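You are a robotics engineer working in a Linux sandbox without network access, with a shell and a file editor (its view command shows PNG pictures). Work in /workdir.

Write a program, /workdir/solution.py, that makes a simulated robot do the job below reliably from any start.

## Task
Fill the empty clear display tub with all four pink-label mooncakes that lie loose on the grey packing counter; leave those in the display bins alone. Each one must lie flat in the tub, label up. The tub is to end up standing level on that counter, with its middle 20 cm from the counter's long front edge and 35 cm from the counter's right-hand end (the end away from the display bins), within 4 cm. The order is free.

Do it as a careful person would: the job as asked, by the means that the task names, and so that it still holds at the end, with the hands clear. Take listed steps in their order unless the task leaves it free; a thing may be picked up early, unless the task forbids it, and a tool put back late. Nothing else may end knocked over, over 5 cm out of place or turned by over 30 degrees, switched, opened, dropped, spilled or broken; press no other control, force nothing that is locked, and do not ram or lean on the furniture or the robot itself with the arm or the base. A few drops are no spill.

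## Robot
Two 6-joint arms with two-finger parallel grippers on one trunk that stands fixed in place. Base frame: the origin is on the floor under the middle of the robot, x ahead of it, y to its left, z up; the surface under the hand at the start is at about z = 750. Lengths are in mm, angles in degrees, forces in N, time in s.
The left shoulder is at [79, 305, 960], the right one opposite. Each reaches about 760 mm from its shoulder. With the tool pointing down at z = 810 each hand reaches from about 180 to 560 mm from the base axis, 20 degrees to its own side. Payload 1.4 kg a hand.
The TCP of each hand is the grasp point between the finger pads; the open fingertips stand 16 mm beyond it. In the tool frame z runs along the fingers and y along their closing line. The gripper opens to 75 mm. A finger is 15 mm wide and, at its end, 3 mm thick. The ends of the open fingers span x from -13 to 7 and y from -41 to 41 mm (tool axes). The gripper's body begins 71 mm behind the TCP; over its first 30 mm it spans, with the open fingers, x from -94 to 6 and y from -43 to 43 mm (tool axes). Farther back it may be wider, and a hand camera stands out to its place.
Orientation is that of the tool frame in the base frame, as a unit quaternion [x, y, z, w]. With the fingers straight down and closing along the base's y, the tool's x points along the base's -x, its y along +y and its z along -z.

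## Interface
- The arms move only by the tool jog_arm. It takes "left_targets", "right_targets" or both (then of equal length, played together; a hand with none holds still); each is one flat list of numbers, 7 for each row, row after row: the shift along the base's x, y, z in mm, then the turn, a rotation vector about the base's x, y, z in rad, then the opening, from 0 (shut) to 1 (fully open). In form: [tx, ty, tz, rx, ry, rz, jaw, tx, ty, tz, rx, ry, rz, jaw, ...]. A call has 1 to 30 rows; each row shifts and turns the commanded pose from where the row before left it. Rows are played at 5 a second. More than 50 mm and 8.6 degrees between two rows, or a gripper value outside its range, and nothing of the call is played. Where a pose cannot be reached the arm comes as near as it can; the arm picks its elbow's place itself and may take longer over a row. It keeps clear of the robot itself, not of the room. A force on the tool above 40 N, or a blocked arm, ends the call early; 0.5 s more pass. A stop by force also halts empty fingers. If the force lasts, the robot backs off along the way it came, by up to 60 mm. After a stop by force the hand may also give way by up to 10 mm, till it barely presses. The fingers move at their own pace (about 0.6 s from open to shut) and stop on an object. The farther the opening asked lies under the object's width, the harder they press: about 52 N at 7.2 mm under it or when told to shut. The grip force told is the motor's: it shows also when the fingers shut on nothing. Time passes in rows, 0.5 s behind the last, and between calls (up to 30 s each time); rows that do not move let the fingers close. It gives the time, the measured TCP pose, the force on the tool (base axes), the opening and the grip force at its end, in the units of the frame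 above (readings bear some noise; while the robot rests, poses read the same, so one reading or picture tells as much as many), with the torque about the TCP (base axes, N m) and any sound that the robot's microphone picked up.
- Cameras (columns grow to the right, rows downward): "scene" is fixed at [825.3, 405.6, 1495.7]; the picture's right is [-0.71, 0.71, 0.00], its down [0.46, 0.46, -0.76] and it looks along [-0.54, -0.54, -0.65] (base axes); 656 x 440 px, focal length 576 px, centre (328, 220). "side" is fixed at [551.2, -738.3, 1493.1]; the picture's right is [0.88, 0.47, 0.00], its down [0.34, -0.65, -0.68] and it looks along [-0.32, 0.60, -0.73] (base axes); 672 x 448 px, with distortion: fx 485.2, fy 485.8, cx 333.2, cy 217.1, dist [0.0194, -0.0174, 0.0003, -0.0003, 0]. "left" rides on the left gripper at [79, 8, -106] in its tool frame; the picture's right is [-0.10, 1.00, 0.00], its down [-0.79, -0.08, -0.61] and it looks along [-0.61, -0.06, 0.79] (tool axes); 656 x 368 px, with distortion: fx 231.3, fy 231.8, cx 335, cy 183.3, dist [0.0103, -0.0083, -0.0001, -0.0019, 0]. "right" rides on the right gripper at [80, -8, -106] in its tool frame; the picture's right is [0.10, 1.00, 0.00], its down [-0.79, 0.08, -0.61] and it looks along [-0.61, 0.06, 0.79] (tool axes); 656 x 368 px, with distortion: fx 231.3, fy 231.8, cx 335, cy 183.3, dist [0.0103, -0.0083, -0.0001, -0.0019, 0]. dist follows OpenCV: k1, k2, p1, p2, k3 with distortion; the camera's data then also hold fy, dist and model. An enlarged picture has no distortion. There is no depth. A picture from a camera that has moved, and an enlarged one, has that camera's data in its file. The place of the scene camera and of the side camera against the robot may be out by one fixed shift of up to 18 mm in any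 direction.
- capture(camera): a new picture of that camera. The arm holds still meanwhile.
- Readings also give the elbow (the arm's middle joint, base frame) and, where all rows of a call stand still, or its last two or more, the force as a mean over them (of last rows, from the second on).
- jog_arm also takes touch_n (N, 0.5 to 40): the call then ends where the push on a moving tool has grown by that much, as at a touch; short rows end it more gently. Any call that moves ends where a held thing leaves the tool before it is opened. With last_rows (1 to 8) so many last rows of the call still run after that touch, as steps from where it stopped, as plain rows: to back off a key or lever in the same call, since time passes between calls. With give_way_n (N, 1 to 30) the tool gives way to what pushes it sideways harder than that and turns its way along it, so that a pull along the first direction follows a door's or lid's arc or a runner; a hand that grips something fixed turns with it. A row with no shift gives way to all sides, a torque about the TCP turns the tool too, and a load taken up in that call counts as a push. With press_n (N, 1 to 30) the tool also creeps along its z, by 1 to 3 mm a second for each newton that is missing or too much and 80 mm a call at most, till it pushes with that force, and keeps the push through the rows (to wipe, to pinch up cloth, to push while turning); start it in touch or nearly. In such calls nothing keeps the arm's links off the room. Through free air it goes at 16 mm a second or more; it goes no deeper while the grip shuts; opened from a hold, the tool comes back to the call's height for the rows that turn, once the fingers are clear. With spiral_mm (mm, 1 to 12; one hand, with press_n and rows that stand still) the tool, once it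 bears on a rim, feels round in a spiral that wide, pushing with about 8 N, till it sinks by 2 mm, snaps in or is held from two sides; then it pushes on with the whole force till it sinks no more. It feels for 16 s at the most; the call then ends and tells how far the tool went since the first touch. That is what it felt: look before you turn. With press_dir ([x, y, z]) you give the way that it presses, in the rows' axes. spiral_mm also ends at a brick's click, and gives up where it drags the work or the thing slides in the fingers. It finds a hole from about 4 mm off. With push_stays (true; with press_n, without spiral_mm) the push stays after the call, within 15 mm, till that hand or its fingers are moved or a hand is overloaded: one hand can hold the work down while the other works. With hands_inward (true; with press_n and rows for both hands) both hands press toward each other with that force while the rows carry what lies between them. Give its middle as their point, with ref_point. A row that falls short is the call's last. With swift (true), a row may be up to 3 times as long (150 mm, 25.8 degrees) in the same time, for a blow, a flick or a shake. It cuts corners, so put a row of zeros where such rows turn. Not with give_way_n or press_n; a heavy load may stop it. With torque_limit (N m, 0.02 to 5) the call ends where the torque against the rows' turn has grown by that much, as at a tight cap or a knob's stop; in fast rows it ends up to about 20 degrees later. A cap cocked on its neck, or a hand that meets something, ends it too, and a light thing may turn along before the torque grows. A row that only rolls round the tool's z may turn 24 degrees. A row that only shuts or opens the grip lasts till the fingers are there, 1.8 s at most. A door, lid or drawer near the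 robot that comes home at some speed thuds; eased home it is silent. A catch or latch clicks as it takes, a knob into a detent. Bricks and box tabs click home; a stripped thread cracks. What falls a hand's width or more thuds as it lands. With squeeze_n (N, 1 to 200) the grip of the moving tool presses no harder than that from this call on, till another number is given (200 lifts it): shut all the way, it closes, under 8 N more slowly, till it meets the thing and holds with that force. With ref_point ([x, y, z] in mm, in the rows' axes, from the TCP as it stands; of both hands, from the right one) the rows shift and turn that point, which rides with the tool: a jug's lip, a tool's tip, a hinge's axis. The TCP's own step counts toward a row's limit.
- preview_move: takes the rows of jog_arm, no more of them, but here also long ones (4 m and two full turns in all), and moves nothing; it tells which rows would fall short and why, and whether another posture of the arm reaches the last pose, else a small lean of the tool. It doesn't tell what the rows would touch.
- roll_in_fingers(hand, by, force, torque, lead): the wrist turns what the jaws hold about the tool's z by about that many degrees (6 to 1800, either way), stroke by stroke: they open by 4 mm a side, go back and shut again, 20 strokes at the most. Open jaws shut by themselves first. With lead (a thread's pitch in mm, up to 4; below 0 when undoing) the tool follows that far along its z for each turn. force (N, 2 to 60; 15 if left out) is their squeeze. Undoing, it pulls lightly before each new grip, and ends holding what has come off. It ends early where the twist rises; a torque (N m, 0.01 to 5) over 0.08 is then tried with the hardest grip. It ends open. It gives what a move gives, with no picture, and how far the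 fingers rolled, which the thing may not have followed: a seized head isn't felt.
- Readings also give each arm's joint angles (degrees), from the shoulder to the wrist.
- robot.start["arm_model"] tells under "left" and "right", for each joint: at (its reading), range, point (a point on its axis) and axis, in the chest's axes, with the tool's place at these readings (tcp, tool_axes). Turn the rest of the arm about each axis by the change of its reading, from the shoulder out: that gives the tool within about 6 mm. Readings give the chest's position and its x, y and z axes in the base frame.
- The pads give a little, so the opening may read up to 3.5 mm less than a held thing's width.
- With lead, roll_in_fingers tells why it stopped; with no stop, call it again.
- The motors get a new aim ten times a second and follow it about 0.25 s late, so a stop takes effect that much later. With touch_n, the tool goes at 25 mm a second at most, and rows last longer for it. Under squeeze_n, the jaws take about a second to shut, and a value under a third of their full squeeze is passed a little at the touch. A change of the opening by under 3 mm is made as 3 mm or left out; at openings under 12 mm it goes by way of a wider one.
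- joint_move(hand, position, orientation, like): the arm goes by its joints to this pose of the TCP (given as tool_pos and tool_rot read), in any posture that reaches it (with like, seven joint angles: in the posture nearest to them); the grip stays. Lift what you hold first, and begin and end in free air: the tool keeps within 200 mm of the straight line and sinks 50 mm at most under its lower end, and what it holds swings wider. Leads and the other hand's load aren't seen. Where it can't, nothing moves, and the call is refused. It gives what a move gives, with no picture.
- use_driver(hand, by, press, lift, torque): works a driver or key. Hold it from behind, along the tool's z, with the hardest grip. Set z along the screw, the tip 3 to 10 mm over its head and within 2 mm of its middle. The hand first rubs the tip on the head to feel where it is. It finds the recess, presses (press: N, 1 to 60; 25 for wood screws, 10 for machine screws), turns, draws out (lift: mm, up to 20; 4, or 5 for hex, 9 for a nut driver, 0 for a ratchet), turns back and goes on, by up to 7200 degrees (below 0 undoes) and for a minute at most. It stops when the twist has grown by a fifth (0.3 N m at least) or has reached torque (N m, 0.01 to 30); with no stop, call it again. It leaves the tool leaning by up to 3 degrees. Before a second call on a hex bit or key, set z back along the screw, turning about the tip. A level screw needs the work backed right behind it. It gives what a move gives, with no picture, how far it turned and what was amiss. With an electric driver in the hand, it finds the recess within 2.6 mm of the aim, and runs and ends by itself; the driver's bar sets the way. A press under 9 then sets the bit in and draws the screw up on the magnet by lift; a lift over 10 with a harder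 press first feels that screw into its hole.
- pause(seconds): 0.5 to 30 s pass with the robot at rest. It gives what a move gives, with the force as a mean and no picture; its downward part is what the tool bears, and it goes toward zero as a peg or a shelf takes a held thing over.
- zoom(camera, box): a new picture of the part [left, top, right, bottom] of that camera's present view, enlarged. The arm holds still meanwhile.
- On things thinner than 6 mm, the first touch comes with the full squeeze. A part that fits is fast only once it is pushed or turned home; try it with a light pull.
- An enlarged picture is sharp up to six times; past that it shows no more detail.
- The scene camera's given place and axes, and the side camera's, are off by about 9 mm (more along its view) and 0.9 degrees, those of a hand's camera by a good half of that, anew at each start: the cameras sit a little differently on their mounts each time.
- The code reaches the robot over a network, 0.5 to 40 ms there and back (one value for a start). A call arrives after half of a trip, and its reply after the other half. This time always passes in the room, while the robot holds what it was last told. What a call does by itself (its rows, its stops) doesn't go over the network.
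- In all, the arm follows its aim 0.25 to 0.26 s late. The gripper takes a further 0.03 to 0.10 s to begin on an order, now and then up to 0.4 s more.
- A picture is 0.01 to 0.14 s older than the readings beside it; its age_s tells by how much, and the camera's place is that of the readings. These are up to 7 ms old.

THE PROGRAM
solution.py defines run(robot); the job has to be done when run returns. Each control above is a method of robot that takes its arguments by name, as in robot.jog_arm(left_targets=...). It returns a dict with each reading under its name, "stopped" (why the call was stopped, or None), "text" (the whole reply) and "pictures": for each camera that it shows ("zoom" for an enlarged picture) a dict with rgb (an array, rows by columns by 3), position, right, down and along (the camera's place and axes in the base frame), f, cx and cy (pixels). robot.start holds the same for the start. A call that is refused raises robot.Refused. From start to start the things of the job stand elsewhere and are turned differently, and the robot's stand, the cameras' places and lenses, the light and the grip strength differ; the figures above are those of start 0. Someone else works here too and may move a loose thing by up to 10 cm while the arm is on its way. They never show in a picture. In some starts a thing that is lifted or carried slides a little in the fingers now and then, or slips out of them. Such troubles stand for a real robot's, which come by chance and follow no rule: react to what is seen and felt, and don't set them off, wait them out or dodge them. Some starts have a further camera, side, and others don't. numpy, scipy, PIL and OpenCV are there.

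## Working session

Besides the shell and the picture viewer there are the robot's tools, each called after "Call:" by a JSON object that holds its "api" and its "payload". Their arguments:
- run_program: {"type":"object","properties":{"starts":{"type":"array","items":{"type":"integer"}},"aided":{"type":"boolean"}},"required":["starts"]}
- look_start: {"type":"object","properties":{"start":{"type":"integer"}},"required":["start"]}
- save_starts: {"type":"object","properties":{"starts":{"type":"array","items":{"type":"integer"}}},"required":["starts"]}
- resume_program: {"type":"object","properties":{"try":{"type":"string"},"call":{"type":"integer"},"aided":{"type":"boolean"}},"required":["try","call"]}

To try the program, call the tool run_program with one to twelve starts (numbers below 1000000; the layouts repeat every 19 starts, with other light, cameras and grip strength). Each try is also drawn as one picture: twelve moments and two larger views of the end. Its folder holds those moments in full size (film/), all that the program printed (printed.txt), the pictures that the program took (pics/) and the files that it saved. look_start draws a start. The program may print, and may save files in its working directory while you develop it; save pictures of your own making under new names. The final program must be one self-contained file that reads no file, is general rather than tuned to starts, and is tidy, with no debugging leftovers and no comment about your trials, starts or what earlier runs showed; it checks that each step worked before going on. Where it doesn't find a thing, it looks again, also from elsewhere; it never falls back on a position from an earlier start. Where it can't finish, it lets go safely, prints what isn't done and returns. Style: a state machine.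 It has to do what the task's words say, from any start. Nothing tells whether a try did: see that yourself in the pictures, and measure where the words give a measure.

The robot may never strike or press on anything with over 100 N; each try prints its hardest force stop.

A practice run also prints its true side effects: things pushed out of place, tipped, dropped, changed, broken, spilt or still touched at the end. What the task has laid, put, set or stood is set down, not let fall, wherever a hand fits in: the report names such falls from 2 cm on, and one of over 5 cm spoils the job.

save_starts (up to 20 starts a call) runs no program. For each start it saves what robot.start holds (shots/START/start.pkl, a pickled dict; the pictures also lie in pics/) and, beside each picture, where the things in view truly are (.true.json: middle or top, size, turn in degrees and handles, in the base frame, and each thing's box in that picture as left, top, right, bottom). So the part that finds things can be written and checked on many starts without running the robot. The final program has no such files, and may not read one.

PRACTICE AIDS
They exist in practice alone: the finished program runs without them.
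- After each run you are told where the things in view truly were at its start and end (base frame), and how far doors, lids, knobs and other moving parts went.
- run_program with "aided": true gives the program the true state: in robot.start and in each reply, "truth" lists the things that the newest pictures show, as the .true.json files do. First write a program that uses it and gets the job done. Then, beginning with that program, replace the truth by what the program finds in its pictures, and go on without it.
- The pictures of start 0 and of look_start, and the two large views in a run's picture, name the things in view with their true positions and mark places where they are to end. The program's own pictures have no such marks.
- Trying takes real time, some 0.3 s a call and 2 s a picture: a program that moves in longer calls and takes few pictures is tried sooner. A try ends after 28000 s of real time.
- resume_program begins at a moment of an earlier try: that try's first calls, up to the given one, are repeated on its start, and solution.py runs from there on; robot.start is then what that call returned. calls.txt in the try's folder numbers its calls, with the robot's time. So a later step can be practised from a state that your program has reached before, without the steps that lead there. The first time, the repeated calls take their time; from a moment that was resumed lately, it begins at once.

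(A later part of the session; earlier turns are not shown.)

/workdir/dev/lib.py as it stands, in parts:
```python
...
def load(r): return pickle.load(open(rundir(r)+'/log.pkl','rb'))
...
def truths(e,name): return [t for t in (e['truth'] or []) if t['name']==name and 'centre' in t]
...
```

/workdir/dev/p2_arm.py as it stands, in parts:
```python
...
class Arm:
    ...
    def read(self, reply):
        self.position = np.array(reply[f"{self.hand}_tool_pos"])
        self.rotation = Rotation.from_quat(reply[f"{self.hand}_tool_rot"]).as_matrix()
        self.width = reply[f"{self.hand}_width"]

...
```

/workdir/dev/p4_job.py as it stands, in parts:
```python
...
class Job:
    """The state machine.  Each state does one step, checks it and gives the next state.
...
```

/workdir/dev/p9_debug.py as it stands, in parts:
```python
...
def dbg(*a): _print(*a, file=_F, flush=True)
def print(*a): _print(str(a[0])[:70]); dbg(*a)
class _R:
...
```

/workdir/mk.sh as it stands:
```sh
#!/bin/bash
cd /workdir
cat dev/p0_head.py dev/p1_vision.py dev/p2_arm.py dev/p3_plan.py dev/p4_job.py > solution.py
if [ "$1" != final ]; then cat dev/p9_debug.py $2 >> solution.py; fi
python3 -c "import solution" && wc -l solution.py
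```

Call:
{"api": "run_program", "payload": {"starts": [200,201,202,203,204,205,206,207,208,209,210,211], "aided": true}}

```text
start 200: the program ran to its end; ended at 416 s after 267 calls; force stops 0; side effects: none; picture: runs/020_start200/film.png
truly, at the start (base frame, mm): mooncake middle [347.0, 369.0, 762.0], turned -62.0 degrees; clear display tub top [341.0, 15.0, 754.0], turned 89.0 degrees; mooncake middle [490.0, 235.0, 762.0], turned 101.0 degrees; mooncake middle [291.0, -234.0, 762.0], turned 62.0 degrees; mooncake middle [608.0, 248.0, 762.0], turned -39.0 degrees; clear display tub middle [341.0, 15.0, 787.0], turned 89.0 degrees; packing counter top [580.0, 85.0, 750.0], turned -90.0 degrees; shop scale tare button middle [527.0, 415.0, 814.0], slid to -0.0 (shut 0.0, open 2.0)
truly, at the end (base frame, mm): mooncake middle [337.0, -299.0, 766.0]; clear display tub top [387.0, -353.0, 754.0], turned 87.0 degrees; mooncake middle [455.0, -303.0, 766.0]; mooncake middle [345.0, -419.0, 766.0]; mooncake middle [453.0, -405.0, 766.0]; clear display tub middle [387.0, -353.0, 787.0], turned 87.0 degrees; packing counter top [580.0, 85.0, 750.0], turned -90.0 degrees; shop scale tare button middle [527.0, 415.0, 814.0], slid to -0.0 (shut 0.0, open 2.0)
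truly, parts that move: shop scale tare button slides from 0 (shut) to 2 (open) mm: -0 at the start, -0 to -0 on the way, -0 at the end; printer power switch turns from -10 (shut) to 10 (open) degrees: 10 at the start, 10 to 10 on the way, 10 at the end; green print button slides from 0 (shut) to 3 (open) mm: -0 at the start, -0 to -0 on the way, -0 at the end; printer cover turns from 0 (shut) to 105 (open) degrees: -0 at the start, -0 to -0 on the way, -0 at the end; second counter drawer slides from 0 (shut) to 475 (open) mm: 0 at the start, 0 to 0 on the way, 0 at the end; third counter drawer slides from 0 (shut) to 475 (open) mm: 0 at the start, 0 to 0 on the way, 0 at the end; left counter cupboard door turns from 0 (shut) to 108 (open) degrees: 0 at the start, 0 to 0 on the way, 0 at the end
Done: the four cakes lie in the tub, and it stands at its place.

start 201: the program ran to its end; ended at 312 s after 212 calls; force stops 0; side effects: none; picture: runs/020_start201/film.png
truly, at the start (base frame, mm): mooncake middle [366.0, 421.0, 762.0], turned 73.0 degrees; clear display tub top [440.0, 65.0, 754.0], turned -90.0 degrees; mooncake middle [462.0, 293.0, 762.0], turned -18.0 degrees; mooncake middle [427.0, -184.0, 762.0], turned 131.0 degrees; mooncake middle [636.0, 230.0, 762.0], turned -1.0 degrees; clear display tub middle [440.0, 65.0, 787.0], turned -90.0 degrees; packing counter top [630.0, 135.0, 750.0], turned -90.0 degrees; shop scale tare button middle [577.0, 465.0, 814.0], slid to -0.0 (shut 0.0, open 2.0)
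truly, at the end (base frame, mm): mooncake middle [365.0, -246.0, 766.0]; clear display tub top [431.0, -297.0, 754.0], turned -90.0 degrees; mooncake middle [503.0, -343.0, 766.0]; mooncake middle [370.0, -345.0, 766.0]; mooncake middle [501.0, -250.0, 766.0]; clear display tub middle [431.0, -297.0, 787.0], turned -90.0 degrees; packing counter top [630.0, 135.0, 750.0], turned -90.0 degrees; shop scale tare button middle [577.0, 465.0, 814.0], slid to -0.0 (shut 0.0, open 2.0)
truly, parts that move: shop scale tare button slides from 0 (shut) to 2 (open) mm: -0 at the start, -0 to -0 on the way, -0 at the end; second counter drawer slides from 0 (shut) to 475 (open) mm: 0 at the start, 0 to 0 on the way, 0 at the end; third counter drawer slides from 0 (shut) to 475 (open) mm: 0 at the start, 0 to 0 on the way, 0 at the end; left counter cupboard door turns from 0 (shut) to 108 (open) degrees: 0 at the start, 0 to 0 on the way, 0 at the end; green print button slides from 0 (shut) to 3 (open) mm: -0 at the start, -0 to -0 on the way, -0 at the end; printer power switch turns from -10 (shut) to 10 (open) degrees: 10 at the start, 10 to 10 on the way, 10 at the end; printer cover turns from 0 (shut) to 105 (open) degrees: -0 at the start, -0 to -0 on the way, -0 at the end
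Done: the four cakes lie in the tub, and it stands at its place.

start 202: the program ran to its end; ended at 313 s after 222 calls; force stops 0; side effects: none; picture: runs/020_start202/film.png
truly, at the start (base frame, mm): mooncake middle [313.0, 162.0, 762.0], turned 58.0 degrees; clear display tub top [376.0, -188.0, 754.0], turned -88.0 degrees; mooncake middle [483.0, 34.0, 762.0], turned -88.0 degrees; mooncake middle [421.0, -409.0, 762.0], turned 0.0 degrees; mooncake middle [636.0, 181.0, 762.0], turned 161.0 degrees; clear display tub middle [376.0, -188.0, 787.0], turned -88.0 degrees; packing counter top [630.0, 135.0, 750.0], turned -90.0 degrees
truly, at the end (base frame, mm): mooncake middle [495.0, -351.0, 766.0]; clear display tub top [435.0, -306.0, 754.0], turned -88.0 degrees; mooncake middle [388.0, -244.0, 766.0]; mooncake middle [372.0, -358.0, 766.0]; mooncake middle [500.0, -247.0, 766.0]; clear display tub middle [435.0, -306.0, 787.0], turned -88.0 degrees; packing counter top [630.0, 135.0, 750.0], turned -90.0 degrees; shop scale tare button middle [577.0, 465.0, 814.0], slid to -0.0 (shut 0.0, open 2.0)
truly, parts that move: shop scale tare button slides from 0 (shut) to 2 (open) mm: -0 at the start, -0 to -0 on the way, -0 at the end; left counter cupboard door turns from 0 (shut) to 108 (open) degrees: 0 at the start, 0 to 0 on the way, 0 at the end; right counter cupboard door turns from 0 (shut) to 108 (open) degrees: 0 at the start, 0 to 0 on the way, 0 at the end; green print button slides from 0 (shut) to 3 (open) mm: -0 at the start, -0 to -0 on the way, -0 at the end; printer power switch turns from -10 (shut) to 10 (open) degrees: 10 at the start, 10 to 10 on the way, 10 at the end; printer cover turns from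 0 (shut) to 105 (open) degrees: -0 at the start, -0 to -0 on the way, -0 at the end
Done: the four cakes lie in the tub, and it stands at its place.

start 203: the program ran to its end; ended at 298 s after 207 calls; force stops 0; side effects: none; picture: runs/020_start203/film.png
truly, at the start (base frame, mm): mooncake middle [286.0, 248.0, 762.0], turned 173.0 degrees; clear display tub top [405.0, -57.0, 754.0], turned -78.0 degrees; mooncake middle [504.0, 230.0, 762.0], turned 25.0 degrees; mooncake middle [274.0, -430.0, 762.0], turned 166.0 degrees; mooncake middle [637.0, 264.0, 762.0], turned -31.0 degrees; clear display tub middle [405.0, -57.0, 787.0], turned -78.0 degrees; packing counter top [630.0, 185.0, 750.0], turned -90.0 degrees
truly, at the end (base frame, mm): mooncake middle [364.0, -206.0, 766.0]; clear display tub top [434.0, -242.0, 754.0], turned -78.0 degrees; mooncake middle [479.0, -183.0, 766.0]; mooncake middle [381.0, -303.0, 766.0]; mooncake middle [510.0, -292.0, 766.0]; clear display tub middle [434.0, -242.0, 787.0], turned -78.0 degrees; packing counter top [630.0, 185.0, 750.0], turned -90.0 degrees
truly, parts that move: shop scale tare button slides from 0 (shut) to 2 (open) mm: -0 at the start, -0 to -0 on the way, -0 at the end; left counter cupboard door turns from 0 (shut) to 108 (open) degrees: 0 at the start, 0 to 0 on the way, 0 at the end; green print button slides from 0 (shut) to 3 (open) mm: -0 at the start, -0 to -0 on the way, -0 at the end; printer power switch turns from -10 (shut) to 10 (open) degrees: 10 at the start, 10 to 10 on the way, 10 at the end; printer cover turns from 0 (shut) to 105 (open) degrees: -0 at the start, -0 to -0 on the way, -0 at the end; right counter cupboard door turns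 from 0 (shut) to 108 (open) degrees: 0 at the start, 0 to 0 on the way, 0 at the end; spray bottle trigger turns from 0 (shut) to 20 (open) degrees: -0 at the start, -0 to -0 on the way, -0 at the end
reach: the cake does not show before the fingers
Done: the four cakes lie in the tub, and it stands at its place.

start 204: the program ran to its end; ended at 314 s after 210 calls; force stops 0; side effects: none; picture: runs/020_start204/film.png
truly, at the start (base frame, mm): mooncake middle [346.0, 132.0, 762.0], turned -98.0 degrees; clear display tub top [450.0, -110.0, 754.0], turned -89.0 degrees; mooncake middle [468.0, 129.0, 762.0], turned -155.0 degrees; mooncake middle [282.0, -563.0, 762.0], turned -160.0 degrees; mooncake middle [651.0, 113.0, 762.0], turned -7.0 degrees; clear display tub middle [450.0, -110.0, 787.0], turned -89.0 degrees; packing counter top [630.0, 135.0, 750.0], turned -90.0 degrees
truly, at the end (base frame, mm): mooncake middle [495.0, -343.0, 766.0]; clear display tub top [433.0, -297.0, 754.0], turned -89.0 degrees; mooncake middle [370.0, -245.0, 766.0]; mooncake middle [370.0, -346.0, 766.0]; mooncake middle [501.0, -242.0, 766.0]; clear display tub middle [433.0, -297.0, 787.0], turned -89.0 degrees; packing counter top [630.0, 135.0, 750.0], turned -90.0 degrees; shop scale tare button middle [577.0, 465.0, 814.0], slid to -0.0 (shut 0.0, open 2.0)
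truly, parts that move: shop scale tare button slides from 0 (shut) to 2 (open) mm: -0 at the start, -0 to -0 on the way, -0 at the end; left counter cupboard door turns from 0 (shut) to 108 (open) degrees: 0 at the start, 0 to 0 on the way, 0 at the end; right counter cupboard door turns from 0 (shut) to 108 (open) degrees: 0 at the start, 0 to 0 on the way, 0 at the end; green print button slides from 0 (shut) to 3 (open) mm: -0 at the start, -0 to -0 on the way, -0 at the end; printer power switch turns from -10 (shut) to 10 (open) degrees: 10 at the start, 10 to 10 on the way, 10 at the end; printer cover turns from 0 (shut) to 105 (open) degrees: -0 at the start, -0 to -0 on the way, -0 at the end
Done: the four cakes lie in the tub, and it stands at its place.

start 205: the program ran to its end; ended at 294 s after 206 calls; force stops 0; side effects: none; picture: runs/020_start205/film.png
truly, at the start (base frame, mm): mooncake middle [370.0, 193.0, 762.0], turned -75.0 degrees; clear display tub top [387.0, -207.0, 754.0], turned 87.0 degrees; mooncake middle [431.0, 50.0, 762.0], turned 130.0 degrees; mooncake middle [381.0, -443.0, 762.0], turned 175.0 degrees; mooncake middle [580.0, 158.0, 762.0], turned -173.0 degrees; clear display tub middle [387.0, -207.0, 787.0], turned 87.0 degrees; packing counter top [630.0, 135.0, 750.0], turned -90.0 degrees
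truly, at the end (base frame, mm): mooncake middle [501.0, -344.0, 766.0]; clear display tub top [429.0, -295.0, 754.0], turned 89.0 degrees; mooncake middle [385.0, -209.0, 766.0]; mooncake middle [363.0, -341.0, 766.0]; mooncake middle [497.0, -247.0, 766.0]; clear display tub middle [429.0, -295.0, 787.0], turned 89.0 degrees; packing counter top [630.0, 135.0, 750.0], turned -90.0 degrees; shop scale tare button middle [577.0, 465.0, 814.0], slid to -0.0 (shut 0.0, open 2.0)
truly, parts that move: shop scale tare button slides from 0 (shut) to 2 (open) mm: -0 at the start, -0 to -0 on the way, -0 at the end; green print button slides from 0 (shut) to 3 (open) mm: -0 at the start, -0 to -0 on the way, -0 at the end; left counter cupboard door turns from 0 (shut) to 108 (open) degrees: 0 at the start, 0 to 0 on the way, 0 at the end; printer power switch turns from -10 (shut) to 10 (open) degrees: 10 at the start, 10 to 10 on the way, 10 at the end; right counter cupboard door turns from 0 (shut) to 108 (open) degrees: 0 at the start, 0 to 0 on the way, 0 at the end; printer cover turns from 0 (shut) to 105 (open) degrees: -0 at the start, -0 to -0 on the way, -0 at the end
reach: the cake has been moved
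Done: the four cakes lie in the tub, and it stands at its place.

start 206: the program ran to its end; ended at 324 s after 214 calls; force stops 0; side effects: none; picture: runs/020_start206/film.png
truly, at the start (base frame, mm): mooncake middle [427.0, 219.0, 762.0], turned 80.0 degrees; clear display tub top [422.0, -27.0, 754.0], turned 93.0 degrees; mooncake middle [530.0, 300.0, 762.0], turned -126.0 degrees; mooncake middle [328.0, -275.0, 762.0], turned -169.0 degrees; mooncake middle [689.0, 186.0, 762.0], turned -97.0 degrees; clear display tub middle [422.0, -27.0, 787.0], turned 93.0 degrees; packing counter top [680.0, 135.0, 750.0], turned -90.0 degrees; shop scale tare button middle [627.0, 465.0, 814.0], slid to -0.0 (shut 0.0, open 2.0)
truly, at the end (base frame, mm): mooncake middle [416.0, -252.0, 766.0]; clear display tub top [484.0, -304.0, 754.0], turned 94.0 degrees; mooncake middle [547.0, -247.0, 766.0]; mooncake middle [425.0, -356.0, 766.0]; mooncake middle [553.0, -360.0, 766.0]; clear display tub middle [484.0, -304.0, 787.0], turned 94.0 degrees; packing counter top [680.0, 135.0, 750.0], turned -90.0 degrees; shop scale tare button middle [627.0, 465.0, 814.0], slid to -0.0 (shut 0.0, open 2.0)
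truly, parts that move: shop scale tare button slides from 0 (shut) to 2 (open) mm: -0 at the start, -0 to -0 on the way, -0 at the end; printer power switch turns from -10 (shut) to 10 (open) degrees: 10 at the start, 10 to 10 on the way, 10 at the end; top counter drawer slides from 0 (shut) to 475 (open) mm: 0 at the start, 0 to 0 on the way, 0 at the end; green print button slides from 0 (shut) to 3 (open) mm: -0 at the start, -0 to -0 on the way, -0 at the end; second counter drawer slides from 0 (shut) to 475 (open) mm: 0 at the start, 0 to 0 on the way, 0 at the end; printer cover turns from 0 (shut) to 105 (open) degrees: -0 at the start, -0 to -0 on the way, -0 at the end; left counter cupboard door turns from 0 (shut) to 108 (open) degrees: 0 at the start, 0 to 0 on the way, 0 at the end; right counter cupboard door turns from 0 (shut) to 108 (open) degrees: 0 at the start, 0 to 0 on the way, 0 at the end
Done: the four cakes lie in the tub, and it stands at its place.

start 207: the program ran to its end; ended at 314 s after 212 calls; force stops 0; side effects: none; picture: runs/020_start207/film.png
truly, at the start (base frame, mm): mooncake middle [275.0, 211.0, 762.0], turned 131.0 degrees; clear display tub top [346.0, -129.0, 754.0], turned 90.0 degrees; mooncake middle [391.0, 209.0, 762.0], turned -165.0 degrees; mooncake middle [319.0, -527.0, 762.0], turned 155.0 degrees; mooncake middle [636.0, 154.0, 762.0], turned 43.0 degrees; clear display tub middle [346.0, -129.0, 787.0], turned 90.0 degrees; packing counter top [630.0, 185.0, 750.0], turned -90.0 degrees; red-label pastry middle [720.0, -110.0, 762.0], turned -90.0 degrees
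truly, at the end (base frame, mm): mooncake middle [379.0, -206.0, 766.0]; clear display tub top [433.0, -256.0, 754.0], turned 89.0 degrees; mooncake middle [487.0, -209.0, 766.0]; mooncake middle [368.0, -307.0, 766.0]; mooncake middle [472.0, -319.0, 766.0]; clear display tub middle [433.0, -256.0, 787.0], turned 89.0 degrees; packing counter top [630.0, 185.0, 750.0], turned -90.0 degrees; shop scale tare button middle [577.0, 515.0, 814.0], slid to -0.0 (shut 0.0, open 2.0)
truly, parts that move: shop scale tare button slides from 0 (shut) to 2 (open) mm: -0 at the start, -0 to -0 on the way, -0 at the end; right counter cupboard door turns from 0 (shut) to 108 (open) degrees: 0 at the start, 0 to 0 on the way, 0 at the end; left counter cupboard door turns from 0 (shut) to 108 (open) degrees: 0 at the start, 0 to 0 on the way, 0 at the end; green print button slides from 0 (shut) to 3 (open) mm: -0 at the start, -0 to -0 on the way, -0 at the end; printer power switch turns from -10 (shut) to 10 (open) degrees: 10 at the start, 10 to 10 on the way, 10 at the end; printer cover turns from 0 (shut) to 105 (open) degrees: -0 at the start, -0 to -0 on the way, -0 at the end
Done: the four cakes lie in the tub, and it stands at its place.

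start 208: the program ran to its end; ended at 302 s after 206 calls; force stops 0; side effects: none; picture: runs/020_start208/film.png
truly, at the start (base frame, mm): mooncake middle [242.0, 206.0, 762.0], turned -14.0 degrees; clear display tub top [343.0, -71.0, 754.0], turned 87.0 degrees; mooncake middle [370.0, 274.0, 762.0], turned -94.0 degrees; mooncake middle [290.0, -319.0, 762.0], turned 155.0 degrees; mooncake middle [577.0, 259.0, 762.0], turned 145.0 degrees; clear display tub middle [343.0, -71.0, 787.0], turned 87.0 degrees; packing counter top [580.0, 135.0, 750.0], turned -90.0 degrees; red-label pastry middle [670.0, 38.0, 762.0], turned -90.0 degrees; shop scale tare button middle [527.0, 465.0, 814.0], slid to -0.0 (shut 0.0, open 2.0)
truly, at the end (base frame, mm): mooncake middle [333.0, -250.0, 766.0]; clear display tub top [382.0, -306.0, 754.0], turned 87.0 degrees; mooncake middle [445.0, -246.0, 766.0]; mooncake middle [322.0, -354.0, 766.0]; mooncake middle [448.0, -353.0, 766.0]; clear display tub middle [382.0, -306.0, 787.0], turned 87.0 degrees; packing counter top [580.0, 135.0, 750.0], turned -90.0 degrees; shop scale tare button middle [527.0, 465.0, 814.0], slid to -0.0 (shut 0.0, open 2.0)
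truly, parts that move: shop scale tare button slides from 0 (shut) to 2 (open) mm: -0 at the start, -0 to -0 on the way, -0 at the end; printer power switch turns from -10 (shut) to 10 (open) degrees: 10 at the start, 10 to 10 on the way, 10 at the end; green print button slides from 0 (shut) to 3 (open) mm: -0 at the start, -0 to -0 on the way, -0 at the end; printer cover turns from 0 (shut) to 105 (open) degrees: -0 at the start, -0 to -0 on the way, -0 at the end; left counter cupboard door turns from 0 (shut) to 108 (open) degrees: 0 at the start, 0 to 0 on the way, 0 at the end
Done: the four cakes lie in the tub, and it stands at its place.

start 209: the program ran to its end; ended at 369 s after 250 calls; force stops 0; side effects: none; picture: runs/020_start209/film.png
truly, at the start (base frame, mm): mooncake middle [368.0, 69.0, 762.0], turned -13.0 degrees; clear display tub top [393.0, -226.0, 754.0], turned 11.0 degrees; mooncake middle [410.0, -21.0, 762.0], turned 0.0 degrees; mooncake middle [278.0, -479.0, 762.0], turned -26.0 degrees; mooncake middle [492.0, 98.0, 762.0], turned 156.0 degrees; clear display tub middle [393.0, -226.0, 787.0], turned 11.0 degrees; packing counter top [580.0, 85.0, 750.0], turned -90.0 degrees; red-label pastry middle [670.0, -221.0, 762.0], turned -90.0 degrees
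truly, at the end (base frame, mm): mooncake middle [421.0, -274.0, 766.0]; clear display tub top [383.0, -349.0, 754.0], turned 9.0 degrees; mooncake middle [348.0, -420.0, 766.0]; mooncake middle [442.0, -392.0, 766.0]; mooncake middle [329.0, -303.0, 766.0]; clear display tub middle [383.0, -349.0, 787.0], turned 9.0 degrees; packing counter top [580.0, 85.0, 750.0], turned -90.0 degrees
truly, parts that move: shop scale tare button slides from 0 (shut) to 2 (open) mm: -0 at the start, -0 to -0 on the way, -0 at the end; right counter cupboard door turns from 0 (shut) to 108 (open) degrees: 0 at the start, 0 to 0 on the way, 0 at the end; green print button slides from 0 (shut) to 3 (open) mm: -0 at the start, -0 to -0 on the way, -0 at the end; printer power switch turns from -10 (shut) to 10 (open) degrees: 10 at the start, 10 to 10 on the way, 10 at the end; printer cover turns from 0 (shut) to 105 (open) degrees: -0 at the start, -0 to -0 on the way, -0 at the end; left counter cupboard door turns from 0 (shut) to 108 (open) degrees: 0 at the start, 0 to 0 on the way, 0 at the end
Done: the four cakes lie in the tub, and it stands at its place.

start 210: the program ran to its end; ended at 307 s after 216 calls; force stops 0; side effects: none; picture: runs/020_start210/film.png
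truly, at the start (base frame, mm): mooncake middle [402.0, 100.0, 762.0], turned -161.0 degrees; clear display tub top [431.0, -238.0, 754.0], turned -12.0 degrees; mooncake middle [518.0, -14.0, 762.0], turned 12.0 degrees; mooncake middle [277.0, -563.0, 762.0], turned -7.0 degrees; mooncake middle [653.0, 25.0, 762.0], turned 128.0 degrees; clear display tub middle [431.0, -238.0, 787.0], turned -12.0 degrees; packing counter top [630.0, 85.0, 750.0], turned -90.0 degrees
truly, at the end (base frame, mm): mooncake middle [468.0, -420.0, 766.0]; clear display tub top [432.0, -345.0, 754.0], turned -10.0 degrees; mooncake middle [488.0, -297.0, 766.0]; mooncake middle [376.0, -387.0, 766.0]; mooncake middle [381.0, -285.0, 766.0]; clear display tub middle [432.0, -345.0, 787.0], turned -10.0 degrees; packing counter top [630.0, 85.0, 750.0], turned -90.0 degrees; shop scale tare button middle [577.0, 415.0, 814.0], slid to -0.0 (shut 0.0, open 2.0)
truly, parts that move: shop scale tare button slides from 0 (shut) to 2 (open) mm: -0 at the start, -0 to -0 on the way, -0 at the end; right counter cupboard door turns from 0 (shut) to 108 (open) degrees: 0 at the start, 0 to 0 on the way, 0 at the end; left counter cupboard door turns from 0 (shut) to 108 (open) degrees: 0 at the start, 0 to 0 on the way, 0 at the end; green print button slides from 0 (shut) to 3 (open) mm: -0 at the start, -0 to -0 on the way, -0 at the end; printer power switch turns from -10 (shut) to 10 (open) degrees: 10 at the start, 10 to 10 on the way, 10 at the end; printer cover turns from 0 (shut) to 105 (open) degrees: -0 at the start, -0 to -0 on the way, -0 at the end
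Done: the four cakes lie in the tub, and it stands at its place.

start 211: the program ran to its end; ended at 282 s after 196 calls; force stops 0; side effects: none; picture: runs/020_start211/film.png
truly, at the start (base frame, mm): mooncake middle [363.0, 265.0, 762.0], turned -104.0 degrees; clear display tub top [371.0, -94.0, 754.0], turned -88.0 degrees; mooncake middle [475.0, 192.0, 762.0], turned 15.0 degrees; mooncake middle [407.0, -417.0, 762.0], turned -177.0 degrees; mooncake middle [736.0, 137.0, 762.0], turned -45.0 degrees; clear display tub middle [371.0, -94.0, 787.0], turned -88.0 degrees; packing counter top [630.0, 185.0, 750.0], turned -90.0 degrees
truly, at the end (base frame, mm): mooncake middle [369.0, -197.0, 766.0]; clear display tub top [435.0, -246.0, 754.0], turned -89.0 degrees; mooncake middle [490.0, -195.0, 766.0]; mooncake middle [372.0, -298.0, 766.0]; mooncake middle [503.0, -308.0, 766.0]; clear display tub middle [435.0, -246.0, 787.0], turned -89.0 degrees; packing counter top [630.0, 185.0, 750.0], turned -90.0 degrees; shop scale tare button middle [577.0, 515.0, 814.0], slid to -0.0 (shut 0.0, open 2.0)
truly, parts that move: shop scale tare button slides from 0 (shut) to 2 (open) mm: -0 at the start, -0 to -0 on the way, -0 at the end; right counter cupboard door turns from 0 (shut) to 108 (open) degrees: 0 at the start, 0 to 0 on the way, 0 at the end; left counter cupboard door turns from 0 (shut) to 108 (open) degrees: 0 at the start, 0 to 0 on the way, 0 at the end; green print button slides from 0 (shut) to 3 (open) mm: -0 at the start, -0 to -0 on the way, -0 at the end; printer power switch turns from -10 (shut) to 10 (open) degrees: 10 at the start, 10 to 10 on the way, 10 at the end; printer cover turns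 from 0 (shut) to 105 (open) degrees: -0 at the start, -0 to -0 on the way, -0 at the end
Done: the four cakes lie in the tub, and it stands at its place.
```

```bash
cd /workdir && cat > dev/x_slip.py <<'EOF'

_jog0 = _R.jog_arm
_SL = dict(left=5, rng=None)
def _jog1(s, **k):
    if _SL['rng'] is None: _SL['rng'] = np.random.default_rng(int(abs(s.start['left_tool_pos'][0] * 1000 + s.start['right_tool_pos'][1] * 10)))
    rng = _SL['rng']; h = 'left' if 'left_targets' in k else 'right'
    rows = np.array(k[h + '_targets']).reshape(-1, 7)
    if s.state in ('carry', 'aim') and _J.holding and _SL['left'] > 0 and len(rows) >= 4 and rng.random() < (0.45 if len(rows) > 7 else 0.12):
        _SL['left'] -= 1
        i = int(rng.integers(len(rows) // 3, len(rows))); rows = rows[:i + 3].copy(); rows[i:, 6] = 1.0
        d = _jog0(s, **{h + '_targets': [float(v) for v in rows.ravel()]})
        d = _jog0(s, **{h + '_targets': [0, 0, 0, 0, 0, 0, 1.0] * 3 + [0.0] * 49})
        dbg('   SLIP', s.n, d[h + '_tool_pos'])
        d = dict(d); d['stopped'] = 'the held thing left the tool'
        return d
    return _jog0(s, **k)
_R.jog_arm = _jog1
_sv0 = Job.survey
def _sv1(self):
    r = _sv0(self)
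    cs = [e for e in _LOG if e['kind'] == 'cap' and e['camera'] == 'side'][-1]['truth'] or []
    odd = [(t['centre'], t.get('tilt'), t.get('foot_top_z')) for t in cs if t['name'] == 'mooncake' and (t.get('tilt', 0) > 5 or t['centre'][2] not in (762, 766))]
    if odd: dbg('   ODD', odd)
    return r
_sv1.__name__ = 'survey'; Job.survey = _sv1
EOF
./mk.sh dev dev/x_slip.py; python3 - <<'EOF'
exec(open('/workdir/dev/lib.py').read())
e=[e for e in load('18:117') if e['kind']=='cap' and e['camera']=='side'][-1]
print(truths(e,'mooncake')[0]); print(set(t['name'] for t in e['truth']))
EOF
```

```text
1658 solution.py
{'name': 'mooncake', 'centre': [394.0, -244.0, 766.0], 'corners': [[440.0, -225.0, 769.0], [360.0, -207.0, 769.0], [348.0, -264.0, 768.0], [428.0, -281.0, 767.0]], 'top_z': 778.0}
{'packing counter', 'mooncake', 'clear display tub', 'shop scale tare button'}
```

Call:
{"api": "run_program", "payload": {"starts": [212,213,214,215,216,217], "aided": true}}

```text
start 212: the program ran to its end; ended at 764 s after 449 calls; force stops 0; side effects: mooncake tipped; mooncake tipped; mooncake was dropped, not set down; mooncake was dropped, not set down; picture: runs/021_start212/film.png
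truly, at the start (base frame, mm): mooncake middle [283.0, 387.0, 762.0], turned 149.0 degrees; clear display tub top [458.0, 2.0, 754.0], turned 83.0 degrees; mooncake middle [391.0, 270.0, 762.0], turned -173.0 degrees; mooncake middle [281.0, -327.0, 762.0], turned -76.0 degrees; mooncake middle [571.0, 277.0, 762.0], turned -155.0 degrees; clear display tub middle [458.0, 2.0, 787.0], turned 83.0 degrees; packing counter top [630.0, 135.0, 750.0], turned -90.0 degrees; shop scale tare button middle [577.0, 465.0, 814.0], slid to -0.0 (shut 0.0, open 2.0)
truly, at the end (base frame, mm): mooncake middle [364.0, -212.0, 766.0]; clear display tub top [439.0, -306.0, 754.0], turned 83.0 degrees; mooncake middle [432.0, -305.0, 766.0]; mooncake middle [360.0, -373.0, 766.0]; mooncake middle [486.0, 267.0, 762.0]; clear display tub middle [439.0, -306.0, 787.0], turned 83.0 degrees; packing counter top [630.0, 135.0, 750.0], turned -90.0 degrees; shop scale tare button middle [577.0, 465.0, 814.0], slid to -0.0 (shut 0.0, open 2.0)
truly, parts that move: shop scale tare button slides from 0 (shut) to 2 (open) mm: -0 at the start, -0 to -0 on the way, -0 at the end; printer power switch turns from -10 (shut) to 10 (open) degrees: 10 at the start, 10 to 10 on the way, 10 at the end; green print button slides from 0 (shut) to 3 (open) mm: -0 at the start, -0 to -0 on the way, -0 at the end; left counter cupboard door turns from 0 (shut) to 108 (open) degrees: 0 at the start, 0 to 0 on the way, 0 at the end; second counter drawer slides from 0 (shut) to 475 (open) mm: 0 at the start, 0 to 0 on the way, 0 at the end; top counter drawer slides from 0 (shut) to 475 (open) mm: 0 at the start, 0 to 0 on the way, 0 at the end; printer cover turns from 0 (shut) to 105 (open) degrees: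 -0 at the start, -0 to -0 on the way, -0 at the end
carry: the held thing left the tool
carry: the held thing left the tool
carry: the held thing left the tool
carry: the held thing left the tool
inspect: the cake does not show where it was
inspect: the cake does not show where it was
inspect: the cake does not show where it was
inspect: the cake does not show where it was
inspect: the cake does not show where it was
inspect: the cake does not show where it was
inspect: the cake does not show where it was
inspect: the cake does not show where it was
inspect: the cake does not show where it was
inspect: the cake does not show where it was
inspect: the cake does not show where it was
inspect: the cake does not show where it was
inspect: the cake does not show where it was
inspect: the cake lies out of this hand's reach
inspect: the cake does not show where it was
grip: the cake has been moved
inspect: the cake does not show where it was
grip: the cake does not show before the fingers
inspect: the cake does not show where it was
Not done: 1 of the 4 cakes not seen lying flat, label up, in the tub.

start 213: the program ran to its end; ended at 356 s after 218 calls; force stops 0; side effects: mooncake was dropped, not set down; picture: runs/021_start213/film.png
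truly, at the start (base frame, mm): mooncake middle [303.0, 290.0, 762.0], turned -93.0 degrees; clear display tub top [485.0, -94.0, 754.0], turned 175.0 degrees; mooncake middle [417.0, 307.0, 762.0], turned 132.0 degrees; mooncake middle [350.0, -293.0, 762.0], turned -18.0 degrees; mooncake middle [566.0, 203.0, 762.0], turned 105.0 degrees; clear display tub middle [485.0, -94.0, 787.0], turned 175.0 degrees; packing counter top [630.0, 85.0, 750.0], turned -90.0 degrees; shop scale tare button middle [577.0, 415.0, 814.0], slid to -0.0 (shut 0.0, open 2.0)
truly, at the end (base frame, mm): mooncake middle [485.0, -295.0, 766.0]; clear display tub top [435.0, -358.0, 754.0], turned 175.0 degrees; mooncake middle [393.0, -300.0, 766.0]; mooncake middle [460.0, -432.0, 766.0]; mooncake middle [382.0, -422.0, 766.0]; clear display tub middle [435.0, -358.0, 787.0], turned 175.0 degrees; packing counter top [630.0, 85.0, 750.0], turned -90.0 degrees; shop scale tare button middle [577.0, 415.0, 814.0], slid to -0.0 (shut 0.0, open 2.0)
truly, parts that move: shop scale tare button slides from 0 (shut) to 2 (open) mm: -0 at the start, -0 to -0 on the way, -0 at the end; top counter drawer slides from 0 (shut) to 475 (open) mm: 0 at the start, 0 to 0 on the way, 0 at the end; printer power switch turns from -10 (shut) to 10 (open) degrees: 10 at the start, 10 to 10 on the way, 10 at the end; second counter drawer slides from 0 (shut) to 475 (open) mm: 0 at the start, 0 to 0 on the way, 0 at the end; third counter drawer slides from 0 (shut) to 475 (open) mm: 0 at the start, 0 to 0 on the way, 0 at the end; green print button slides from 0 (shut) to 3 (open) mm: -0 at the start, -0 to -0 on the way, -0 at the end; left counter cupboard door turns from 0 (shut) to 108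 (open) degrees: 0 at the start, 0 to 0 on the way, 0 at the end; printer cover turns from 0 (shut) to 105 (open) degrees: -0 at the start, -0 to -0 on the way, -0 at the end
carry: the held thing left the tool
carry: the held thing left the tool
carry: the held thing left the tool
Done: the four cakes lie in the tub, and it stands at its place.

start 214: the program ran to its end; ended at 457 s after 291 calls; force stops 0; side effects: none; picture: runs/021_start214/film.png
truly, at the start (base frame, mm): mooncake middle [266.0, 151.0, 762.0], turned 177.0 degrees; clear display tub top [410.0, -129.0, 754.0], turned 11.0 degrees; mooncake middle [466.0, 224.0, 762.0], turned 57.0 degrees; mooncake middle [329.0, -364.0, 762.0], turned 170.0 degrees; mooncake middle [579.0, 237.0, 762.0], turned 109.0 degrees; clear display tub middle [410.0, -129.0, 787.0], turned 11.0 degrees; packing counter top [630.0, 135.0, 750.0], turned -90.0 degrees
truly, at the end (base frame, mm): mooncake middle [375.0, -239.0, 766.0]; clear display tub top [435.0, -294.0, 754.0], turned 11.0 degrees; mooncake middle [390.0, -333.0, 766.0]; mooncake middle [496.0, -347.0, 766.0]; mooncake middle [474.0, -232.0, 766.0]; clear display tub middle [435.0, -294.0, 787.0], turned 11.0 degrees; packing counter top [630.0, 135.0, 750.0], turned -90.0 degrees; shop scale tare button middle [577.0, 465.0, 814.0], slid to -0.0 (shut 0.0, open 2.0)
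truly, parts that move: shop scale tare button slides from 0 (shut) to 2 (open) mm: -0 at the start, -0 to -0 on the way, -0 at the end; printer power switch turns from -10 (shut) to 10 (open) degrees: 10 at the start, 10 to 10 on the way, 10 at the end; green print button slides from 0 (shut) to 3 (open) mm: -0 at the start, -0 to -0 on the way, -0 at the end; left counter cupboard door turns from 0 (shut) to 108 (open) degrees: 0 at the start, 0 to 0 on the way, 0 at the end; second counter drawer slides from 0 (shut) to 475 (open) mm: 0 at the start, 0 to 0 on the way, 0 at the end; right counter cupboard door turns from 0 (shut) to 108 (open) degrees: 0 at the start, 0 to 0 on the way, 0 at the end; printer cover turns from 0 (shut) to 105 (open) degrees: -0 at the start, -0 to -0 on the way, -0 at the end
carry: the held thing left the tool
reach: the cake does not show before the fingers
carry: the held thing left the tool
aim: the held thing left the tool
Done: the four cakes lie in the tub, and it stands at its place.

start 215: the program ran to its end; ended at 2766 s after 1680 calls; force stops 0; side effects: mooncake tipped; mooncake tipped; picture: runs/021_start215/film.png
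truly, at the start (base frame, mm): mooncake middle [368.0, 17.0, 762.0], turned 176.0 degrees; clear display tub top [439.0, -181.0, 754.0], turned -1.0 degrees; mooncake middle [491.0, 139.0, 762.0], turned -54.0 degrees; mooncake middle [410.0, -489.0, 762.0], turned 12.0 degrees; mooncake middle [684.0, 83.0, 762.0], turned 38.0 degrees; clear display tub middle [439.0, -181.0, 787.0], turned -1.0 degrees; packing counter top [680.0, 135.0, 750.0], turned -90.0 degrees
truly, at the end (base frame, mm): mooncake middle [383.0, -240.0, 775.0]; clear display tub top [494.0, -305.0, 754.0], turned -1.0 degrees; mooncake middle [397.0, -300.0, 767.0]; mooncake middle [542.0, -240.0, 766.0]; mooncake middle [426.0, 72.0, 762.0]; clear display tub middle [494.0, -305.0, 787.0], turned -1.0 degrees; packing counter top [680.0, 135.0, 750.0], turned -90.0 degrees; shop scale tare button middle [627.0, 465.0, 814.0], slid to -0.0 (shut 0.0, open 2.0)
truly, parts that move: shop scale tare button slides from 0 (shut) to 2 (open) mm: -0 at the start, -0 to -0 on the way, -0 at the end; right counter cupboard door turns from 0 (shut) to 108 (open) degrees: 0 at the start, 0 to 0 on the way, 0 at the end; green print button slides from 0 (shut) to 3 (open) mm: -0 at the start, -0 to -0 on the way, -0 at the end; printer power switch turns from -10 (shut) to 10 (open) degrees: 10 at the start, 10 to 10 on the way, 10 at the end; printer cover turns from 0 (shut) to 105 (open) degrees: -0 at the start, -0 to -0 on the way, -0 at the end; left counter cupboard door turns from 0 (shut) to 108 (open) degrees: 0 at the start, 0 to 0 on the way, 0 at the end
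carry: the held thing left the tool
carry: the held thing left the tool
carry: the held thing left the tool
inspect: the cake does not show where it was
inspect: the cake does not show where it was
inspect: the cake does not show where it was
inspect: the cake does not show where it was
inspect: the cake does not show where it was
inspect: the cake does not show where it was
inspect: the cake does not show where it was
grip: the cake does not show before the fingers
carry: the held thing left the tool
carry: the held thing left the tool
reach: the cake does not show before the fingers
reach: the cake does not show before the fingers
reach: the cake does not show before the fingers
inspect: the cake does not show where it was
inspect: the cake does not show where it was
reach: the cake does not show where it was
reach: the cake does not show before the fingers
inspect: the cake does not show where it was
reach: the cake does not show where it was
reach: the cake does not show before the fingers
inspect: the cake does not show where it was
carry: the cake is not in the fingers
Not done: 3 of the 4 cakes not seen lying flat, label up, in the tub.
Not done: the tub has not been seen at its place.

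start 216: the program ran to its end; ended at 591 s after 334 calls; force stops 0; side effects: mooncake tipped; mooncake tipped; mooncake was dropped, not set down; mooncake was dropped, not set down; picture: runs/021_start216/film.png
truly, at the start (base frame, mm): mooncake middle [390.0, 196.0, 762.0], turned -2.0 degrees; clear display tub top [476.0, -32.0, 754.0], turned 7.0 degrees; mooncake middle [496.0, 231.0, 762.0], turned -117.0 degrees; mooncake middle [461.0, -255.0, 762.0], turned -52.0 degrees; mooncake middle [672.0, 319.0, 762.0], turned -143.0 degrees; clear display tub middle [476.0, -32.0, 787.0], turned 7.0 degrees; packing counter top [680.0, 185.0, 750.0], turned -90.0 degrees; shop scale tare button middle [627.0, 515.0, 814.0], slid to -0.0 (shut 0.0, open 2.0)
truly, at the end (base frame, mm): mooncake middle [395.0, 173.0, 762.0]; clear display tub top [483.0, -245.0, 754.0], turned 7.0 degrees; mooncake middle [426.0, -183.0, 766.0]; mooncake middle [552.0, -276.0, 766.0]; mooncake middle [529.0, 206.0, 762.0]; clear display tub middle [483.0, -245.0, 787.0], turned 7.0 degrees; packing counter top [680.0, 185.0, 750.0], turned -90.0 degrees
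truly, parts that move: shop scale tare button slides from 0 (shut) to 2 (open) mm: -0 at the start, -0 to -0 on the way, -0 at the end; left counter cupboard door turns from 0 (shut) to 108 (open) degrees: 0 at the start, 0 to 0 on the way, 0 at the end; green print button slides from 0 (shut) to 3 (open) mm: -0 at the start, -0 to -0 on the way, -0 at the end; printer power switch turns from -10 (shut) to 10 (open) degrees: 10 at the start, 10 to 10 on the way, 10 at the end; printer cover turns from 0 (shut) to 105 (open) degrees: -0 at the start, -0 to -0 on the way, -0 at the end
carry: the held thing left the tool
reach: the cake does not show before the fingers
carry: the held thing left the tool
inspect: the cake does not show where it was
inspect: the cake does not show where it was
inspect: the cake does not show where it was
inspect: the cake does not show where it was
inspect: the cake does not show where it was
inspect: the cake does not show where it was
inspect: the cake does not show where it was
inspect: the cake does not show where it was
inspect: the cake does not show where it was
inspect: the cake does not show where it was
inspect: the cake does not show where it was
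inspect: the cake does not show where it was
inspect: the cake does not show where it was
Not done: 2 of the 4 cakes not seen lying flat, label up, in the tub.

start 217: the program ran to its end; ended at 2151 s after 1335 calls; force stops 0; side effects: mooncake tipped; mooncake tipped; mooncake was dropped, not set down; picture: runs/021_start217/film.png
truly, at the start (base frame, mm): mooncake middle [404.0, 267.0, 762.0], turned 69.0 degrees; clear display tub top [459.0, -53.0, 754.0], turned 8.0 degrees; mooncake middle [540.0, 187.0, 762.0], turned -68.0 degrees; mooncake middle [349.0, -399.0, 762.0], turned 118.0 degrees; mooncake middle [659.0, 255.0, 762.0], turned 115.0 degrees; clear display tub middle [459.0, -53.0, 787.0], turned 8.0 degrees; packing counter top [680.0, 185.0, 750.0], turned -90.0 degrees
truly, at the end (base frame, mm): mooncake middle [405.0, -283.0, 769.0]; clear display tub top [503.0, -253.0, 754.0], turned 8.0 degrees; mooncake middle [464.0, -328.0, 767.0]; mooncake middle [386.0, 172.0, 762.0]; mooncake middle [386.0, -161.0, 782.0]; clear display tub middle [503.0, -253.0, 787.0], turned 8.0 degrees; packing counter top [680.0, 185.0, 750.0], turned -90.0 degrees
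truly, parts that move: right counter cupboard door turns from 0 (shut) to 108 (open) degrees: 0 at the start, 0 to 0 on the way, 0 at the end; shop scale tare button slides from 0 (shut) to 2 (open) mm: -0 at the start, -0 to -0 on the way, -0 at the end; green print button slides from 0 (shut) to 3 (open) mm: -0 at the start, -0 to -0 on the way, -0 at the end; printer power switch turns from -10 (shut) to 10 (open) degrees: 10 at the start, 10 to 10 on the way, 10 at the end; printer cover turns from 0 (shut) to 105 (open) degrees: -0 at the start, -0 to -0 on the way, -0 at the end; left counter cupboard door turns from 0 (shut) to 108 (open) degrees: 0 at the start, 0 to 0 on the way, 0 at the end
carry: the held thing left the tool
carry: the held thing left the tool
carry: the held thing left the tool
carry: the held thing left the tool
set_down: stopped in row 3 (left hand): the held thing left the tool; 
carry: the held thing left the tool
inspect: the cake does not show where it was
inspect: the cake does not show where it was
reach: the cake does not show where it was
inspect: the cake does not show where it was
inspect: the cake does not show where it was
reach: the cake does not show before the fingers
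inspect: the cake does not show where it was
reach: the cake does not show where it was
reach: the cake does not show where it was
reach: the cake does not show before the fingers
reach: the cake does not show before the fingers
inspect: the cake does not show where it was
grip: the cake does not show before the fingers
inspect: the cake does not show where it was
inspect: the cake does not show where it was
inspect: the cake does not show where it was
inspect: the cake does not show where it was
inspect: the cake does not show where it was
inspect: the cake does not show where it was
Not done: 2 of the 4 cakes not seen lying flat, label up, in the tub.
Not done: the tub has not been seen at its place.
```

```bash
cd /workdir; for d in runs/021_*; do echo $d; grep -E "SLIP|ODD" $d/dbg.txt | uniq | cut -c1-220 | head -14; done
```

```text
runs/021_start212
   SLIP 31 [354.4, 0.7, 906.0]
   SLIP 61 [386.9, 73.7, 905.4]
   SLIP 92 [333.7, -168.8, 905.7]
   SLIP 116 [491.4, 105.9, 904.9]
   ODD [([388.0, -41.0, 769.0], None, None)]
   ODD [([368.0, -349.0, 769.0], None, None)]
runs/021_start213
   SLIP 141 [512.1, -58.0, 904.1]
   SLIP 163 [339.5, -289.6, 810.9]
   SLIP 188 [489.2, -168.7, 905.4]
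runs/021_start214
   SLIP 31 [424.9, 32.7, 906.0]
   SLIP 147 [522.6, 253.4, 898.8]
   SLIP 217 [365.9, -213.9, 861.4]
runs/021_start215
   SLIP 29 [449.5, -145.7, 903.6]
   SLIP 56 [337.0, -98.9, 905.4]
   SLIP 280 [372.0, -79.8, 908.6]
   SLIP 516 [500.3, -241.1, 847.7]
   SLIP 551 [448.8, -156.4, 904.3]
   ODD [([350.0, -161.0, 767.0], None, None), ([394.0, -110.0, 774.0], None, None)]
   ODD [([365.0, -107.0, 768.0], None, None), ([410.0, -54.0, 773.0], None, None)]
   ODD [([365.0, -109.0, 767.0], None, None)]
   ODD [([366.0, -61.0, 777.0], None, None), ([365.0, -103.0, 772.0], None, None)]
   ODD [([370.0, -61.0, 776.0], None, None), ([369.0, -105.0, 772.0], None, None)]
   ODD [([371.0, -61.0, 776.0], None, None), ([369.0, -105.0, 772.0], None, None)]
   ODD [([363.0, -52.0, 775.0], None, None), ([359.0, -98.0, 772.0], None, None)]
   ODD [([360.0, -49.0, 776.0], None, None), ([358.0, -101.0, 769.0], None, None)]
   ODD [([358.0, -47.0, 777.0], None, None), ([358.0, -103.0, 767.0], None, None), ([399.0, -167.0, 769.0], None, None)]
runs/021_start216
   SLIP 29 [459.6, 79.5, 904.2]
   SLIP 193 [485.9, 83.7, 906.8]
runs/021_start217
   SLIP 28 [343.3, -396.1, 908.0]
   SLIP 55 [420.0, -122.3, 904.6]
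   SLIP 82 [463.2, 49.8, 908.5]
   ODD [([459.0, 108.0, 782.0], None, None)]
   SLIP 109 [366.0, 45.2, 904.2]
   ODD [([459.0, 108.0, 782.0], None, None)]
   ODD [([537.0, -3.0, 767.0], None, None)]
   SLIP 287 [435.5, 122.0, 905.9]
   ODD [([537.0, -3.0, 767.0], None, None)]
   ODD [([537.0, -3.0, 767.0], None, None), ([414.0, 12.0, 779.0], None, None)]
   ODD [([539.0, -1.0, 767.0], None, None), ([417.0, 13.0, 779.0], None, None)]
   ODD [([539.0, -1.0, 767.0], None, None)]
   ODD [([561.0, -210.0, 767.0], None, None)]
   ODD [([570.0, -197.0, 767.0], None, None)]
```

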